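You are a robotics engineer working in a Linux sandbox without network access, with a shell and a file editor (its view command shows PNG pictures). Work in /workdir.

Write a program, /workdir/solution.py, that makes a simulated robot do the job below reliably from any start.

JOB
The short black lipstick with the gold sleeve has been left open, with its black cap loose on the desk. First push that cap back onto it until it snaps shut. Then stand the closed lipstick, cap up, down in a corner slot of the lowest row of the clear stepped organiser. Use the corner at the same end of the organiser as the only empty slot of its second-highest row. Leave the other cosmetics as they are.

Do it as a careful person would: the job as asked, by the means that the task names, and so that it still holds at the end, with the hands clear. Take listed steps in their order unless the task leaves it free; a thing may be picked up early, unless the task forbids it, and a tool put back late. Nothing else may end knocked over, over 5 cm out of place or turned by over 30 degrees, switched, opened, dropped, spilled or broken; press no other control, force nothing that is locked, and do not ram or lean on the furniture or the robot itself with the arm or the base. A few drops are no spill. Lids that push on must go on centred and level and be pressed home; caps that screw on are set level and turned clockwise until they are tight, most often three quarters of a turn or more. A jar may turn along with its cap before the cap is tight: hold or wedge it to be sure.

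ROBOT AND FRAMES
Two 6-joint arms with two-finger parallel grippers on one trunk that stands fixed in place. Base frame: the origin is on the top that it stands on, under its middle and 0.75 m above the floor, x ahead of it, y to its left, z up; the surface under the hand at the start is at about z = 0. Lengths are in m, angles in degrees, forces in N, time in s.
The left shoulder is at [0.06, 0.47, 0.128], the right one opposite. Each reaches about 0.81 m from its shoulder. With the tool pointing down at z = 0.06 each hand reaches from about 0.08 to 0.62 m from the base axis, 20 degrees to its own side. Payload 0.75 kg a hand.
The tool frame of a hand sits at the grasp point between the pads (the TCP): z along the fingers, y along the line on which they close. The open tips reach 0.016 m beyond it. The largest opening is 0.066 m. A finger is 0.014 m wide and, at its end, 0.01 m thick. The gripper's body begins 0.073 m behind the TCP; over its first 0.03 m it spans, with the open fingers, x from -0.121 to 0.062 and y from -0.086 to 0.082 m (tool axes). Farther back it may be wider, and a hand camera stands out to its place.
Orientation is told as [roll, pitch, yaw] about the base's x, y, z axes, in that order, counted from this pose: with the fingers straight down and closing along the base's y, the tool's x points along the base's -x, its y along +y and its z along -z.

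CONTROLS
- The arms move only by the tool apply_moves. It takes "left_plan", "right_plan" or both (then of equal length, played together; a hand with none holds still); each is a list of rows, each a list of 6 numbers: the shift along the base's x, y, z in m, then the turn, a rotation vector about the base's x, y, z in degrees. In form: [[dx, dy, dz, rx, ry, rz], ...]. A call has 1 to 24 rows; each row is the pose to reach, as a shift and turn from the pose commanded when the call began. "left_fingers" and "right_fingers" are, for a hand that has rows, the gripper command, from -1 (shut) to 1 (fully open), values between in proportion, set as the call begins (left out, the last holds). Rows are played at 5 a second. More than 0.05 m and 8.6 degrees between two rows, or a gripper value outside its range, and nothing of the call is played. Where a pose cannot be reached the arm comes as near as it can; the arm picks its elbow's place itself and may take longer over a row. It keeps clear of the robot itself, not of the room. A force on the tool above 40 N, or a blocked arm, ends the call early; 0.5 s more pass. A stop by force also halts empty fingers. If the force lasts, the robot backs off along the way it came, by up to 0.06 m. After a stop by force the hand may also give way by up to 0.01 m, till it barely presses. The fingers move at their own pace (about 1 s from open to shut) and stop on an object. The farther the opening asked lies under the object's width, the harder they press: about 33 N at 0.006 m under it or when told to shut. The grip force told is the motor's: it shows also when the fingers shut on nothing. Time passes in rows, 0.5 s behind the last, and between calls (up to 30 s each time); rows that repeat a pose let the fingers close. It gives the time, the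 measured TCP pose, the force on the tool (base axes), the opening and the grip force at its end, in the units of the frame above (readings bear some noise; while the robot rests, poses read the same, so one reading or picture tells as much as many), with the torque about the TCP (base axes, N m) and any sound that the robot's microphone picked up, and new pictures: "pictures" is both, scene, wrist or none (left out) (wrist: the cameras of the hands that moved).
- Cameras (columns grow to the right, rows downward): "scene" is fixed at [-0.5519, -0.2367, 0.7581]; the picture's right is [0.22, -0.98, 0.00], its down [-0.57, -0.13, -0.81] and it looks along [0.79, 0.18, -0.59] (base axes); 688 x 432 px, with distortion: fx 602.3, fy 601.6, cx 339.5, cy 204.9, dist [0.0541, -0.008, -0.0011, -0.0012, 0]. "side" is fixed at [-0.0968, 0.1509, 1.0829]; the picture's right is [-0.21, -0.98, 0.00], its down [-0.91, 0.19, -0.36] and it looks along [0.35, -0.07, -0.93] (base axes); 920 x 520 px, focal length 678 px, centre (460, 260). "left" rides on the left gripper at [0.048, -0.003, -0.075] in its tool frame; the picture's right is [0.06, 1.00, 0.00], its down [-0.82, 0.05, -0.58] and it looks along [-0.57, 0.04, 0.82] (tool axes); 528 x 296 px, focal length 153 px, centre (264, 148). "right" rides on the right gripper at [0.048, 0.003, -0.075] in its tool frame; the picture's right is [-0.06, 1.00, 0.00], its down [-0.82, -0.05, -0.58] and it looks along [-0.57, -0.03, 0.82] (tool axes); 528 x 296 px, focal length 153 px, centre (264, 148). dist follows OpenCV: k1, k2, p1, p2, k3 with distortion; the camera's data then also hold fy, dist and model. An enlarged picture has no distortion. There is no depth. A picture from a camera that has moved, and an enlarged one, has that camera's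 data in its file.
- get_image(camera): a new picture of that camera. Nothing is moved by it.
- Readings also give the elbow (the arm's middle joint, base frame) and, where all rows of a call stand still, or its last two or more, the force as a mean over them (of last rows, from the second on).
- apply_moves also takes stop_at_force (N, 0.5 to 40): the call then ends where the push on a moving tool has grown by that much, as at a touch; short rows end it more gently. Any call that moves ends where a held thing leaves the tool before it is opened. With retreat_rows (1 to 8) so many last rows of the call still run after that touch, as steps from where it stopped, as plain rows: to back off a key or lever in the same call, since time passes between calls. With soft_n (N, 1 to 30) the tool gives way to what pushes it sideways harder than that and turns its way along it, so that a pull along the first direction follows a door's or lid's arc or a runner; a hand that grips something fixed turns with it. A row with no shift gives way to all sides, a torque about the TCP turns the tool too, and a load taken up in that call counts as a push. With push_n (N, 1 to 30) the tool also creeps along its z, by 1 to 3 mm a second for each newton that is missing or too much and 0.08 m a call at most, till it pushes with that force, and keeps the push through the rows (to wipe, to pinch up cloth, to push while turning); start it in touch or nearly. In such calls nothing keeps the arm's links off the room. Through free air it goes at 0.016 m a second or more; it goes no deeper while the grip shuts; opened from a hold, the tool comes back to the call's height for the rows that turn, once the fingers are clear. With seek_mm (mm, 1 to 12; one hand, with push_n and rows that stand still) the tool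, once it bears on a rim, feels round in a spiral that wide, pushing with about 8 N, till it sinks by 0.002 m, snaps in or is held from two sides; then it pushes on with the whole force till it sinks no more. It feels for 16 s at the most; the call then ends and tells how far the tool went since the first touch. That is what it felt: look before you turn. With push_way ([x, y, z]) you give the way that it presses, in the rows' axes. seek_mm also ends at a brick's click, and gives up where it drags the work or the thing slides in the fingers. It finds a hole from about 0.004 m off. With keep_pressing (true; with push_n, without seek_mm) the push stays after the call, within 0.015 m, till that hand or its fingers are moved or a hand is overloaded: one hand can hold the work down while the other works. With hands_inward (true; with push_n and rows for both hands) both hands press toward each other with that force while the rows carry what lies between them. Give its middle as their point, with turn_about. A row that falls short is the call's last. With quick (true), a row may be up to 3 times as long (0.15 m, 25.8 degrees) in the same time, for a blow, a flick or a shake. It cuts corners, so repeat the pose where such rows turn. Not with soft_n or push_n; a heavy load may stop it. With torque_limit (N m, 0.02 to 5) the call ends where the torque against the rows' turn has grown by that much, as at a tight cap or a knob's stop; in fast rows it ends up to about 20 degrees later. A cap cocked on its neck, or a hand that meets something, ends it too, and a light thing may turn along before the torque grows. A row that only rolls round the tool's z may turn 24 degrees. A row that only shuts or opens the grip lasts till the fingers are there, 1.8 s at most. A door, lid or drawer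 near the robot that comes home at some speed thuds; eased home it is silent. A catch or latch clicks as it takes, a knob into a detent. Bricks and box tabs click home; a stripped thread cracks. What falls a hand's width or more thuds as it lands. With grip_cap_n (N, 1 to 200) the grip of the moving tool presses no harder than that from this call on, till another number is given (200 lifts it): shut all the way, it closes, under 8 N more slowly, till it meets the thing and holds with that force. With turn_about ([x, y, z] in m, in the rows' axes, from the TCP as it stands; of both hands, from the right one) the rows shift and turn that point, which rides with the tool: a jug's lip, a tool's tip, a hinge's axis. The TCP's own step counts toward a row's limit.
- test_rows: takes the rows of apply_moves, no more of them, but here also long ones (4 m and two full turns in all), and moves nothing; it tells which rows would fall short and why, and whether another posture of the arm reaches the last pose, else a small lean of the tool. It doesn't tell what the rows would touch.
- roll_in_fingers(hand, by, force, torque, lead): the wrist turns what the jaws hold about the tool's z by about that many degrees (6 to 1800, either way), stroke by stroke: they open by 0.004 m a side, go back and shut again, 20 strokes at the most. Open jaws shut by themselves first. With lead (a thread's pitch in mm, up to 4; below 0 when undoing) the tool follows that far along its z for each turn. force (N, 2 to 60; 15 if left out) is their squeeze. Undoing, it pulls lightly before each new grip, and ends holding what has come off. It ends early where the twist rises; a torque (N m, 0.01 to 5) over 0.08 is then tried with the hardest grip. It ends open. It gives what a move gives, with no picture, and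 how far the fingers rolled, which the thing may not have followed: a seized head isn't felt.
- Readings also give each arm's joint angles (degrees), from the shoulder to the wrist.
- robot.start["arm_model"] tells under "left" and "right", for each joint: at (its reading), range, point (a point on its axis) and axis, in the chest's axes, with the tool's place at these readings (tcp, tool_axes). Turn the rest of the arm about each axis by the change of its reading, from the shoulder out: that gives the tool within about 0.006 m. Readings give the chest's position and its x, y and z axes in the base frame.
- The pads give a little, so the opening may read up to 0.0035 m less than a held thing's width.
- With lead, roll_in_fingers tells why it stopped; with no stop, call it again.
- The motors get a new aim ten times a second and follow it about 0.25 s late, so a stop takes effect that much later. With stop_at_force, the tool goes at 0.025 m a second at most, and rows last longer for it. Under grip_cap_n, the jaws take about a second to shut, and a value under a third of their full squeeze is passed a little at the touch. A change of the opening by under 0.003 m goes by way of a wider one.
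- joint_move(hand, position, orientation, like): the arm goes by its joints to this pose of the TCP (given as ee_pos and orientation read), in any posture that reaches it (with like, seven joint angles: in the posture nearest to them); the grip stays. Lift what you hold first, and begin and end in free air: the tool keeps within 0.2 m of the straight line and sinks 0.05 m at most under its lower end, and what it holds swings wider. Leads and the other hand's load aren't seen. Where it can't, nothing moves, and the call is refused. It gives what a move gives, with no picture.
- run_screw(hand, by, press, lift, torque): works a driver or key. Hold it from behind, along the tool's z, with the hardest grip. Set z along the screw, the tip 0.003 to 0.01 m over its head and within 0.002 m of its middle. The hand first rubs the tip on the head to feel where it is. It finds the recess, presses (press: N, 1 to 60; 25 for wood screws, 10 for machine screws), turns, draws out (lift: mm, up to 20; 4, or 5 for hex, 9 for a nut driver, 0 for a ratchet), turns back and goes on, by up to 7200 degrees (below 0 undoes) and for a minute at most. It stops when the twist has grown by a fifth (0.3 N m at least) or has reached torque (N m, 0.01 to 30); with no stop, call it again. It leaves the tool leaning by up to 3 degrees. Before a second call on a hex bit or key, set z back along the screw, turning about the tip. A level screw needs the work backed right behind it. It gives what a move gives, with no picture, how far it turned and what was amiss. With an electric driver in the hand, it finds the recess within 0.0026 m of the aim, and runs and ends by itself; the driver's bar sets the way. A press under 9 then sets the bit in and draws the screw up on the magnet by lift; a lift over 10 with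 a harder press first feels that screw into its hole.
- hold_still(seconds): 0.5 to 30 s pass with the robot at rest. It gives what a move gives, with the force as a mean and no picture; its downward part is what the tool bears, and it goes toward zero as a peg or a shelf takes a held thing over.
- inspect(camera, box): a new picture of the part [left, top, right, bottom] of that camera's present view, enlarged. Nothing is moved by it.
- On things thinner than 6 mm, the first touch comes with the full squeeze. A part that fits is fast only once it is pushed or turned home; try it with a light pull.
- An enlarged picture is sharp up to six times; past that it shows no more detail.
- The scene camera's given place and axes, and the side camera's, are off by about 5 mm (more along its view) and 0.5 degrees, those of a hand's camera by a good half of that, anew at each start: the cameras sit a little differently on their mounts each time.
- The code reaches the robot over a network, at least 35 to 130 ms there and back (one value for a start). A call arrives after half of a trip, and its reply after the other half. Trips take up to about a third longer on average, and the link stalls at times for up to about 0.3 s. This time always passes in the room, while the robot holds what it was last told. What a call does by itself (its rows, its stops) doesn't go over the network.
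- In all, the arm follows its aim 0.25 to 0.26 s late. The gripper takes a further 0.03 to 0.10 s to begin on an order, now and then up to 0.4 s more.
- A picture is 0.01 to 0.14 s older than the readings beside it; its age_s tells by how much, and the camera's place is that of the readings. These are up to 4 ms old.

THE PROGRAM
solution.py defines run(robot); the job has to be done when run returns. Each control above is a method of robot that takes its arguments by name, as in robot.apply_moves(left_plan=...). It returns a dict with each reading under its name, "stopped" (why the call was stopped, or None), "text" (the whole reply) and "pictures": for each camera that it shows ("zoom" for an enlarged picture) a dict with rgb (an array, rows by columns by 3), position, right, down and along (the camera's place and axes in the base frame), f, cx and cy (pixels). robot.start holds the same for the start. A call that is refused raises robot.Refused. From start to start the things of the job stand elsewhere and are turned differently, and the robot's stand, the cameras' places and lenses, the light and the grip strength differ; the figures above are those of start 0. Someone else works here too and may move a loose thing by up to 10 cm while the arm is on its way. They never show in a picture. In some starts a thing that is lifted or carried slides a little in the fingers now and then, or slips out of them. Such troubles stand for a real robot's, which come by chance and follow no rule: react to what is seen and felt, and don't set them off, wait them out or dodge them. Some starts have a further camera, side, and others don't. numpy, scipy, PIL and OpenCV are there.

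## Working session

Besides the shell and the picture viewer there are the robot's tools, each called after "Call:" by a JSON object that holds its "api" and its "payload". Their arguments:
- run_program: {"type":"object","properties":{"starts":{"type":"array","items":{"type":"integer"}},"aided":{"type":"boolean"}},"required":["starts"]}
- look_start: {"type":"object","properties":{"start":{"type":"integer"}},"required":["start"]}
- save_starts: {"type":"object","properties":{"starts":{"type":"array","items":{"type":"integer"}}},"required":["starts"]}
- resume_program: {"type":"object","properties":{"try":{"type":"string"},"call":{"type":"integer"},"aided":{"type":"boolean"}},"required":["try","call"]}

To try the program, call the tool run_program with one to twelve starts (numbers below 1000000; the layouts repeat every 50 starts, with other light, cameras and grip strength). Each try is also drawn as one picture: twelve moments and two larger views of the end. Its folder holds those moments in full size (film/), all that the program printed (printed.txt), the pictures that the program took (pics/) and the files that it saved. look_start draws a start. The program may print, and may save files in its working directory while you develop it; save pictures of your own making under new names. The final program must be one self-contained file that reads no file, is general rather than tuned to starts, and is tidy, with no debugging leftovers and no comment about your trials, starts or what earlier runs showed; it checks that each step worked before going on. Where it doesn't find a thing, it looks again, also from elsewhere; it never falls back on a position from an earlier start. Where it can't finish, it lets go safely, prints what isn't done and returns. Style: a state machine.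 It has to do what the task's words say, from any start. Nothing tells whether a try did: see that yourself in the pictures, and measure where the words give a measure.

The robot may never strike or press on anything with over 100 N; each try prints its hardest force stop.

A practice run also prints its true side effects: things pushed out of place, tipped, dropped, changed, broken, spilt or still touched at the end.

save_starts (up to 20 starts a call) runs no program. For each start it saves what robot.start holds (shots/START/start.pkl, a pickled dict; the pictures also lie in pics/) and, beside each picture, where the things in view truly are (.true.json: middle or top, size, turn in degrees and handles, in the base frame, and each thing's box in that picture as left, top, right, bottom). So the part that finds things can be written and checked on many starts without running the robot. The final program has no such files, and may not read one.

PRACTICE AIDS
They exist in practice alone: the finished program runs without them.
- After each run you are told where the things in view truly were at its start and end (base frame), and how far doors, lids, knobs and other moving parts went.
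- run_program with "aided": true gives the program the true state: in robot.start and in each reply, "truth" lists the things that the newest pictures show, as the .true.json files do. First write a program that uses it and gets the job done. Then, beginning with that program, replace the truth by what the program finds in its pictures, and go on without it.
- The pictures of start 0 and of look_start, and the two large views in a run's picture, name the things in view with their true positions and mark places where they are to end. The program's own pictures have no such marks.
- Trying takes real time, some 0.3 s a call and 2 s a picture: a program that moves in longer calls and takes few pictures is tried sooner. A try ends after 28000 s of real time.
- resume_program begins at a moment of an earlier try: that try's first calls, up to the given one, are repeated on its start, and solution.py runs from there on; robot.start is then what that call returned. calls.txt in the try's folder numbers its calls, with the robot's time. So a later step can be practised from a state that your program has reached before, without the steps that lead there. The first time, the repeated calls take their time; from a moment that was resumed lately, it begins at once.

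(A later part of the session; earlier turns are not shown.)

```bash
cd /workdir && cat p6_job.py; cat dev.py; cat mk.sh lib.py sm.py
```

```text
# ---------------------------------------------------------------- the job

HOOK_TILT = 20.0
DESK = np.array([0.2, -0.15, 0.0])  # the middle of the desk in the right hand's reach
REST = Pose(np.array([0.3, -0.42, 0.25]), tool_axes(0))
VANTAGES = [Pose(np.array(place), tool_axes(yaw, -10))
            for place, yaw in (([0.24, -0.18, 0.22], 0), ([0.14, -0.24, 0.2], 75),
                               ([0.18, -0.12, 0.2], -60), ([0.08, -0.2, 0.2], 0))]


class Job:
    """A state machine: each state takes one step, checks it and returns the next state."""

    MOST_SETBACKS = 12

    def __init__(self, robot):
        self.robot, self.hand = robot, Hand(robot, "right")
        self.cameras = [name for name in ("scene", "side") if name in robot.start["pictures"]]
        self.organiser = self.column = self.lipstick = self.yaw = None
        self.snapped = False

    def run(self):
        state, setbacks = self.make_way, 0
        while state:
            try:
                state = state()
            except (Setback, self.robot.Refused) as setback:
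                print(f"{state.__name__}: {setback}")
                setbacks += 1
                if state == self.give_up:
                    return
                state = self.recover if setbacks <= self.MOST_SETBACKS else self.give_up

    # Looking around.

    def views(self):
        """Wide pictures, each with the means to enlarge it: first from here, then from elsewhere."""
        hand = self.hand
        for place in (None, REST, *VANTAGES):
            if place:
                hand.travel(place, 0.2)
            for name in self.cameras if place is None or place is REST else ():
                view = View(self.robot.get_image(camera=name)["pictures"][name])
                yield view, partial(enlarge, self.robot, name, view)
            yield hand.look(), hand.zoom

    def find(self, *models):
        """The first of these things that is seen standing on the desk, as (model, pose)."""
        for view, zoom in self.views():
            for model in models:
                for guess in model.search(view, Pose(DESK), 0.3, count=4):
                    close = zoom([guess.p, guess.at(model.height)], 20 * MM)
                    for place in model.search(close, guess, 8 * MM):
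                        if fit(close, model, place, slack=3 * MM, tilt=3)[1] > 0.8:
                            return model, place
        raise Setback(f"the {models[0].name} is nowhere to be seen")

    def bare_spots(self):
        """Places where the hand works well and a picture shows nothing on the desk."""
        waist = self.hand.joint_points[0] * [1, 1, 0]
        spots = sorted((waist + radius * rotation(np.radians(bearing) * UP)[:, 0]
                        for radius in (0.25, 0.28) for bearing in range(60, 101, 8)),
                       key=lambda spot: norm(spot - self.hand.pose.p))
        patch = np.array(list(product(range(-44, 45, 2), range(-44, 45, 2), [0]))) * MM
        patch = patch[norm(patch) < 45 * MM]
        for view, _ in self.views():
            shade = np.log(view.grey + 12)
            detail = np.abs(cv2.GaussianBlur(shade, (0, 0), 1.5) - cv2.GaussianBlur(shade, (0, 0), 4))
            for spot in spots:
                pixels = view.project(spot + patch)
                lit = sample(view.grey, pixels).min() > 0.7 * np.median(view.grey)
                if view.shows(pixels).all() and lit and sample(detail, pixels).max() < 0.06:
                    yield spot

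    def first_yaw(self, place, held, steps):
        """A yaw at which the held thing can be brought over the place at these heights and tilts."""
        for yaw in self.hand.yaws(place, widest=90):
            if self.hand.can_reach([holding(held, place + z * UP, yaw, UP, tilt) for z, tilt in steps], 18 * MM):
                return yaw
        return None

    def capping_yaw(self, place):
        held = self.hand.held if self.hand.load is CAP else usual_hold(CAP)
        return self.first_yaw(place, held, ((0.1, 0), (OPEN_HEIGHT + 15 * MM, HOOK_TILT),
                                            (OPEN_HEIGHT, HOOK_TILT), (BASE_HEIGHT, 0)))

    # States: getting ready.

    def make_way(self):
        """Takes the left hand off the working side."""
        left = Arm(self.robot, "left")
        if left.pose.p[1] < 0.3:
            left.travel(Pose(REST.p * [1, -1, 1], REST.R), REST.p[2])
        self.hand.reset_command()
        return self.choose_slot

    def choose_slot(self):
        """Finds the organiser and reads from its second-highest row which corner is meant."""
        hand = self.hand
        for view, zoom in self.views():
            rough = find_organiser(view, DESK + [0.1, 0, 0], 0.3, range(0, 360, 3))
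            for back in (0.02, 0.06) if rough else ():
                yaws = rough.heading + np.arange(-9, 10, 3)
                hand.travel(Pose(rough.world(np.array([-back, 0, 0.2])), tool_axes(rough.heading, LEAN)), 0.2)
                close = hand.zoom(rough.world(rim_points([-1, ROWS], [0, COLUMNS])), 35 * MM)
                self.organiser = find_organiser(close, rough.p, 0.05, yaws, (-0.01, 0.0, 0.01), 5, hand.cover(close))
                self.column = corner_column(close, self.organiser) if self.organiser else None
                if self.column is not None:
                    return self.take_stock
        raise Setback("the organiser's empty slot cannot be made out")

    def take_stock(self):
        """Decides from what is in the hand and on the desk what has to be done next."""
        hand = self.hand
        if self.column is None:
            return self.choose_slot
        if hand.load is OPEN or hand.load and not hand.holds_well:
            return self.set_down
        if hand.load is CLOSED:
            return self.carry
        model, self.lipstick = self.find(OPEN) if hand.load else self.find(OPEN, CLOSED)
        if model is CLOSED:
            hand.grip(CLOSED, self.lipstick)
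            return self.press
        self.yaw = self.capping_yaw(self.lipstick.p)
        if self.yaw is None:
            return self.set_down if hand.load else self.take_lipstick
        return self.bring_cap if hand.load else self.take_cap

    def take_lipstick(self):
        """Picks up an open lipstick that stands where the hand has no room to cap it."""
        self.hand.grip(OPEN, self.lipstick, self.find(CAP)[1])
        self.hand.rise(30 * MM)
        self.hand.measure_load()
        return self.set_down

    def set_down(self):
        """Stands the held thing on a bare part of the desk."""
        hand = self.hand
        for spot in self.bare_spots():
            yaw = self.first_yaw(spot, hand.held, ((0.08, 0), (0, 0)))
            if yaw is not None:
                break
        else:
            raise Setback("there is no room on the desk")
        hand.travel(holding(hand.held, spot + 25 * MM * UP, yaw), 0.08 + hand.load.grip)
        hand.measure_load()
        hand.move(holding(hand.held, spot + 12 * MM * UP, yaw), step=0.008, free=False)
        hand.push(-UP, 3, 12)
        hand.release()
        hand.rise(80 * MM)
        return self.take_stock

    # States: capping.

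    def take_cap(self):
        hand = self.hand
        hand.grip(CAP, self.find(CAP)[1], self.lipstick)
        hand.rise(80 * MM)
        hand.measure_load()
        return self.take_stock

    def bring_cap(self):
        """Brings the cap, tilted, to just above the lipstick."""
        hand = self.hand
        upright = holding(hand.held, self.lipstick.p, self.yaw).R
        hand.travel(look_pose(self.lipstick.at(OPEN_HEIGHT / 2), upright), TRAVEL_HEIGHT)
        hand.measure_load()
        self.lipstick = hand.spot(OPEN, self.lipstick, 45 * MM)
        self.put_cap(self.mouth(), 5, 16, HOOK_TILT, step=10 * MM)
        self.lipstick = hand.spot(OPEN, self.lipstick, 10 * MM)
        return self.hook

    def mouth(self):
        """The frame at the top of the sleeve, with x toward the hand's camera."""
        up = self.lipstick.axis
        facing = unit(across(tool_axes(self.yaw)[:, 0], up))
        return Pose(self.lipstick.at(OPEN_HEIGHT), np.c_[facing, np.cross(up, facing), up])

    def put_cap(self, mouth, x, z, tilt, **options):
        foot = mouth.world(np.array([x, 0, z]) * MM)
        self.hand.move(holding(self.hand.held, foot, self.yaw, mouth.axis, tilt), **options)

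    def cap_offset(self):
        """Where the cap's opening is, in mm from the top of the sleeve, by one picture of both."""
        hand = self.hand
        view = hand.zoom([self.lipstick.p, hand.thing.at(10 * MM)], 12 * MM)
        hand.follow_load(view)
        self.lipstick, share = fit(view, OPEN, self.lipstick, hand.cover(view), slack=3 * MM)
        if share < 0.6:
            raise Setback("the lipstick has moved")
        return self.mouth().local(hand.held.out_of(hand.pose_in(view)).p) / MM

    def hook(self):
        """Lowers the tilted cap's low lip in front of the sleeve and draws it back against it."""
        hand = self.hand
        self.put_cap(self.mouth(), 4.5, 4.5, HOOK_TILT, step=4 * MM)
        for _ in range(10):
            miss = [4, 0, 0.7] - self.cap_offset()
            if (np.abs(miss) < [1.5, 0.6, 0.8]).all():
                break
            miss[2] += 1.5 * (abs(miss[1]) > 1.2)
            hand.nudge(hand.thing.p, self.mouth().R @ miss * MM)
        else:
            raise Setback("the cap would not line up with the sleeve")
        self.standing = self.mouth()
        hand.nudge(hand.thing.p, self.standing.R[:, 0] * (miss[0] - 6.5) * MM, free=False)
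        if self.cap_offset()[0] < -1.2:
            raise Setback("the cap's lip passed over the sleeve")
        return self.slide_on

    def slide_on(self):
        """Rights the cap about its hooked lip and slides it down the sleeve."""
        for x, z, tilt in ((-2.5, -1.3, 20), (-2, -3.2, 13), (-1, -6.2, 6), (0, -11, 0)):
            mouth = Pose(self.lipstick.p + OPEN_HEIGHT * self.standing.axis, self.standing.R)
            self.put_cap(mouth, x, z, tilt, step=2 * MM, free=False)
            offset = self.cap_offset()
        if norm(offset[:2]) > 2 or offset[2] > -5:
            raise Setback("the cap did not go over the sleeve")
        self.hand.heard = ""
        self.put_cap(self.mouth(), 0, -20, 0, step=2 * MM, free=False)
        return self.press

    def press(self):
        """Presses the cap home, then lifts by it: the lipstick has to come along, at full length."""
        hand = self.hand
        for force in (12, 20, 28):
            hand.push(-hand.thing.axis, force, 10)
            if "snap" in hand.heard or self.snapped:
                self.snapped = True
                break
        hand.rise(45 * MM)
        if hand.load is CAP:
            hand.load, hand.held = CLOSED, Pose(hand.held.at(-BASE_HEIGHT), hand.held.R)
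        hand.measure_load()
        return self.carry

    # States: putting it away.

    def slot(self):
        """The frame on the floor of the chosen slot."""
        x, y, _ = rim_points(0.5, self.column + 0.5)[0]
        return Pose(self.organiser.world(np.array([x, y, SLOT_FLOOR])), self.organiser.R)

    def over_slot(self, height):
        """The tool's pose with the lipstick over the slot, and its body turned off the tall things."""
        slot = self.slot()
        yaw = slot.heading + (20 if self.column else -20)
        return holding(self.hand.held, slot.at(height), yaw, slot.axis)

    def slot_view(self, margin):
        inward = -3 if self.column else 3
        corner = rim_points([0, 2], [self.column + 0.5, self.column + 0.5 + inward])
        return self.hand.zoom(self.organiser.world(corner), margin)

    def find_slot_again(self):
        """Finds the organiser anew after a longer move, which shifts what the arm reads."""
        view, known = self.slot_view(40 * MM), self.organiser
        found = find_organiser(view, known.p, 18 * MM, known.heading + np.arange(-6, 7, 3),
                               (-0.008, 0.0, 0.008), 5, self.hand.cover(view), 0.4)
        if found is None:
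            self.column = None
            raise Setback("the organiser is not where it was")
        self.organiser = found
        return view

    def carry(self):
        """Carries the closed lipstick to above the slot."""
        hand = self.hand
        hand.travel(self.over_slot(65 * MM), TRAVEL_HEIGHT)
        hand.measure_load()
        self.find_slot_again()
        hand.move(self.over_slot(43 * MM), step=5 * MM)
        return self.lower

    def slot_offset(self):
        """Where the lipstick's foot is from the middle of the slot's floor, by one picture of both."""
        hand = self.hand
        view = self.slot_view(18 * MM)
        hand.follow_load(view)
        self.organiser, share = fit(view, LOW_RIMS, self.organiser, hand.cover(view), slack=3 * MM, tilt=3)
        if share < 0.4:
            raise Setback("the slot is lost from sight")
        return self.slot().local(hand.held.out_of(hand.pose_in(view)).p)

    def lower(self):
        """Lowers the lipstick into the slot, centring it on the way, and sets it on the floor."""
        hand = self.hand
        for _ in range(14):
            offset = self.slot_offset()
            height, aside = offset[2], norm(offset[:2])
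            if height < 2 * MM and aside < 3.5 * MM:
                return self.let_go
            down = 0 if aside > (1.3 if height > 25 * MM else 2) * MM else min(height + 0.5 * MM, 13 * MM)
            hand.nudge(hand.thing.p, -self.organiser.R @ np.r_[0.8 * offset[:2], down], free=height > 35 * MM)
        raise Setback("the lipstick would not go down into the slot")

    def let_go(self):
        """Lets go, sees that the lipstick stands in the slot, and takes the hand away."""
        hand = self.hand
        hand.release()
        hand.rise(45 * MM)
        lipstick, share = fit(self.find_slot_again(), CLOSED, self.slot(), slack=4 * MM)
        if share < 0.5 or norm(lipstick.p - self.slot().p) > 6 * MM:
            raise Setback("the lipstick does not stand in the slot")
        hand.travel(REST, 0.2)
        print("Done: the lipstick is capped and stands in the corner slot.")
        return None

    # States: when something went wrong.

    def recover(self):
        """Draws back and checks what the hand still holds."""
        hand = self.hand
        if hand.pose.p[2] < 0.11:
            hand.rise(50 * MM)
        hand.reset_command()
        if hand.load:
            hand.measure_load()
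        return self.take_stock

    def give_up(self):
        print("Not done:", "the lipstick is not in its slot." if self.snapped
              else "the lipstick is neither capped nor in its slot.")
        if self.hand.load:
            self.set_down()
        self.hand.travel(REST, 0.2)
        return None


def run(robot):
    Job(robot).run()


import pickle as _pk, traceback as _tb, time as _time
np.set_printoptions(precision=1, suppress=True, linewidth=200)
_LOG = []; _FITS = []; _NOTES = []
def note(*a):
    t = next((o['time'] for n, k, o in _LOG[::-1] if 'time' in o), 0)
    _NOTES.append('#%d t=%.0f ' % (len(_LOG) - 1, t) + ' '.join(str(x) for x in a))
class _Rec:
    def __init__(s, r): s._r = r; s.start = r.start; s.Refused = r.Refused; _LOG.append(('start', {}, r.start))
    def __getattr__(s, n):
        def f(**k):
            try: o = getattr(s._r, n)(**k)
            except s.Refused as e: note('REFUSED', n, str(e)[:200]); raise
            _LOG.append((n, k, o))
            if o.get('stopped'): note('STOPPED', o['stopped'])
            if o.get('heard'): note('HEARD', o['heard'])
            return o
        return f
_vinit = View.__init__
def _vi(self, p): _vinit(self, p); self.rgb = np.asarray(p['rgb']); self.n = len(_LOG) - 1
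View.__init__ = _vi
_fit = fit
def fit(view, model, guess, hidden=None, **k):
    pose, share = _fit(view, model, guess, hidden, **k)
    pts, _, _, seen = model.outline(pose, view.eye)
    if hidden: seen = seen & ~hidden(pts, view.eye)
    if not _FITS or _FITS[-1][0] is not view: _FITS.append((view, {}))
    d = _FITS[-1][1]; key = getattr(model, 'name', 'org')
    if key not in d or share > d[key][2]: d[key] = (view.project(pts), seen, share)
    return pose, share
def _show(x):
    if isinstance(x, Pose): return 'P%s ax%s' % (x.p * 1000, np.degrees(x.axis[:2]))
    if isinstance(x, Round): return x.name
    if isinstance(x, tuple): return ' '.join(_show(a) for a in x)
    if isinstance(x, np.ndarray): return str(x * 1000 if np.abs(x).max() < .2 else x)
    if isinstance(x, float): return '%.1f' % x
    return getattr(x, '__name__', str(x)[:20])
def _shares(): return ' '.join('%s=%.2f' % (k[:4], v[2]) for k, v in _FITS[-1][1].items()) if _FITS else ''
def _wrap(cls, name, extra=lambda s: ''):
    f = getattr(cls, name)
    def g(self, *a, **k):
        try: r = f(self, *a, **k)
        except Setback as e:
            if not hasattr(e, 'told'): note('SETBACK in', name, ':', e, '|', _shares()); e.told = 1
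            raise
        note(name, '->', _show(r), extra(self)); return r
    g.__name__ = name; setattr(cls, name, g)
for _n, _f in list(vars(Job).items()):
    if callable(_f) and _n not in ('__init__', 'run', 'views', 'mouth', 'put_cap', 'slot', 'over_slot', 'slot_view', 'bare_spots', 'cap_offset', 'slot_offset', 'choose_slot', 'find_slot_again', 'find', 'first_yaw'): _wrap(Job, _n)
_wrap(Job, 'find', lambda s: _shares())
for _n in ('choose_slot', 'find_slot_again'): _wrap(Job, _n, lambda s: 'col %s slot %s %s' % (s.column, _show(s.slot()), _shares()))
_wrap(Job, 'cap_offset', lambda s: 'lip %s capTilt %s %s' % (_show(s.lipstick), np.degrees(s.hand.thing.axis @ s.mouth().R)[:2], _shares()))
_wrap(Job, 'slot_offset', lambda s: 'slot %s tilt %s %s' % (_show(s.slot()), np.degrees(s.hand.thing.axis @ s.slot().R)[:2], _shares()))
_wrap(Hand, 'choose_grip')
_wrap(Hand, 'spot', lambda s: _shares())
for _n in ('measure_load', 'grip'): _wrap(Hand, _n, lambda s: 'held %s w=%.1f %s' % (_show(s.held), s.width * 1000, _shares()))
_wrap(Hand, 'push', lambda s: '%s F%s' % (s.pose.p * 1000, _LOG[-1][2].get('right_mean force')))
_le = looks_empty
def looks_empty(*a):
    r = _le(*a); _NOTES.append('    empty %d %.2f' % (a[-1], r)) if a[-1] == 0 else _NOTES.__setitem__(-1, _NOTES[-1] + ' %.2f' % r); return r
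_MOVES = []
_mv = Arm.move
def _move(self, goal, step=0.025, free=True, **o):
    start, sag, fr = self.joints.copy(), self.sag.copy(), self.friction.copy(); path = self.route(start, goal, step)
    _mv(self, goal, step, free, **o)
    if self.side == 'right': _MOVES.append(dict(n=len(_LOG) - 1, start=start, path=path, sag=sag, fr=fr, end=self.joints.copy(), free=free))
Arm.move = _move
def _dump():
    _pk.dump(_MOVES, open('moves.pkl', 'wb'))
    open('notes.txt', 'w').write('\n'.join(_NOTES) + '\n')
    _pk.dump(_LOG, open('log.pkl', 'wb'))
    ims = []
    for view, fits in _FITS:
        im = np.ascontiguousarray((255 * (view.rgb[..., ::-1] / 255) ** .75).astype(np.uint8))
        for j, (p, seen, share) in enumerate(fits.values()):
            for a in p[seen & view.shows(p)]: cv2.circle(im, (int(round(a[0])), int(round(a[1]))), 0, [(0, 255, 0), (255, 255, 0), (0, 0, 255)][j % 3], -1)
        im = cv2.resize(im, (528, 296), interpolation=cv2.INTER_AREA)[:, 84:-84].copy()
        cv2.putText(im, '#%d ' % view.n + ' '.join('%s %.2f' % (k[:4], f[2]) for k, f in fits.items()), (3, 14), 0, .45, (0, 255, 255)); ims.append(im)
    for k in range(0, len(ims), 20):
        part = ims[k:k + 20]; part += [np.zeros_like(part[0])] * (-len(part) % 5)
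        cv2.imwrite('fits%d.png' % (k // 20), np.vstack([np.hstack(part[i:i + 5]) for i in range(0, len(part), 5)]))
_run = run
def run(robot):
    try: _run(_Rec(robot))
    except Exception: print(_tb.format_exc()); note(_tb.format_exc())
    finally: _dump()
#!/bin/bash
cd /workdir; cat p[0-9]_*.py "$@" > solution.py; python3 -c "import ast;ast.parse(open('solution.py').read())"
import glob
for _f in sorted(glob.glob('/workdir/p[0-9]_*.py')): exec(compile(open(_f).read(),_f,'exec'))
from mont import load,truth
from tile import tile
import pickle,time
np.set_printoptions(precision=2,suppress=True,linewidth=220)
import sys,glob,re
for d in sorted(glob.glob(f'runs/{sys.argv[1]}_start*')):
    L=open(d+'/notes.txt').read().split('\n')
    print('==',d,L[-2][:60])
    pat=sys.argv[2] if len(sys.argv)>2 else 'SETBACK|STOPPED|REFUSED|HEARD|Error|empty|capping_yaw|set_down'
    for l in L:
        if re.search(pat,l): print('  ',l[:190])
    print(' cap looks:',sum('cap_offset' in l for l in L),' slot looks:',sum('slot_offset' in l for l in L), '| last:',([l for l in L if 'slot_offset' in l] or [''])[-1][:60])
```

```bash
cd /workdir && ./mk.sh dev.py
```

```text
(no output)
```

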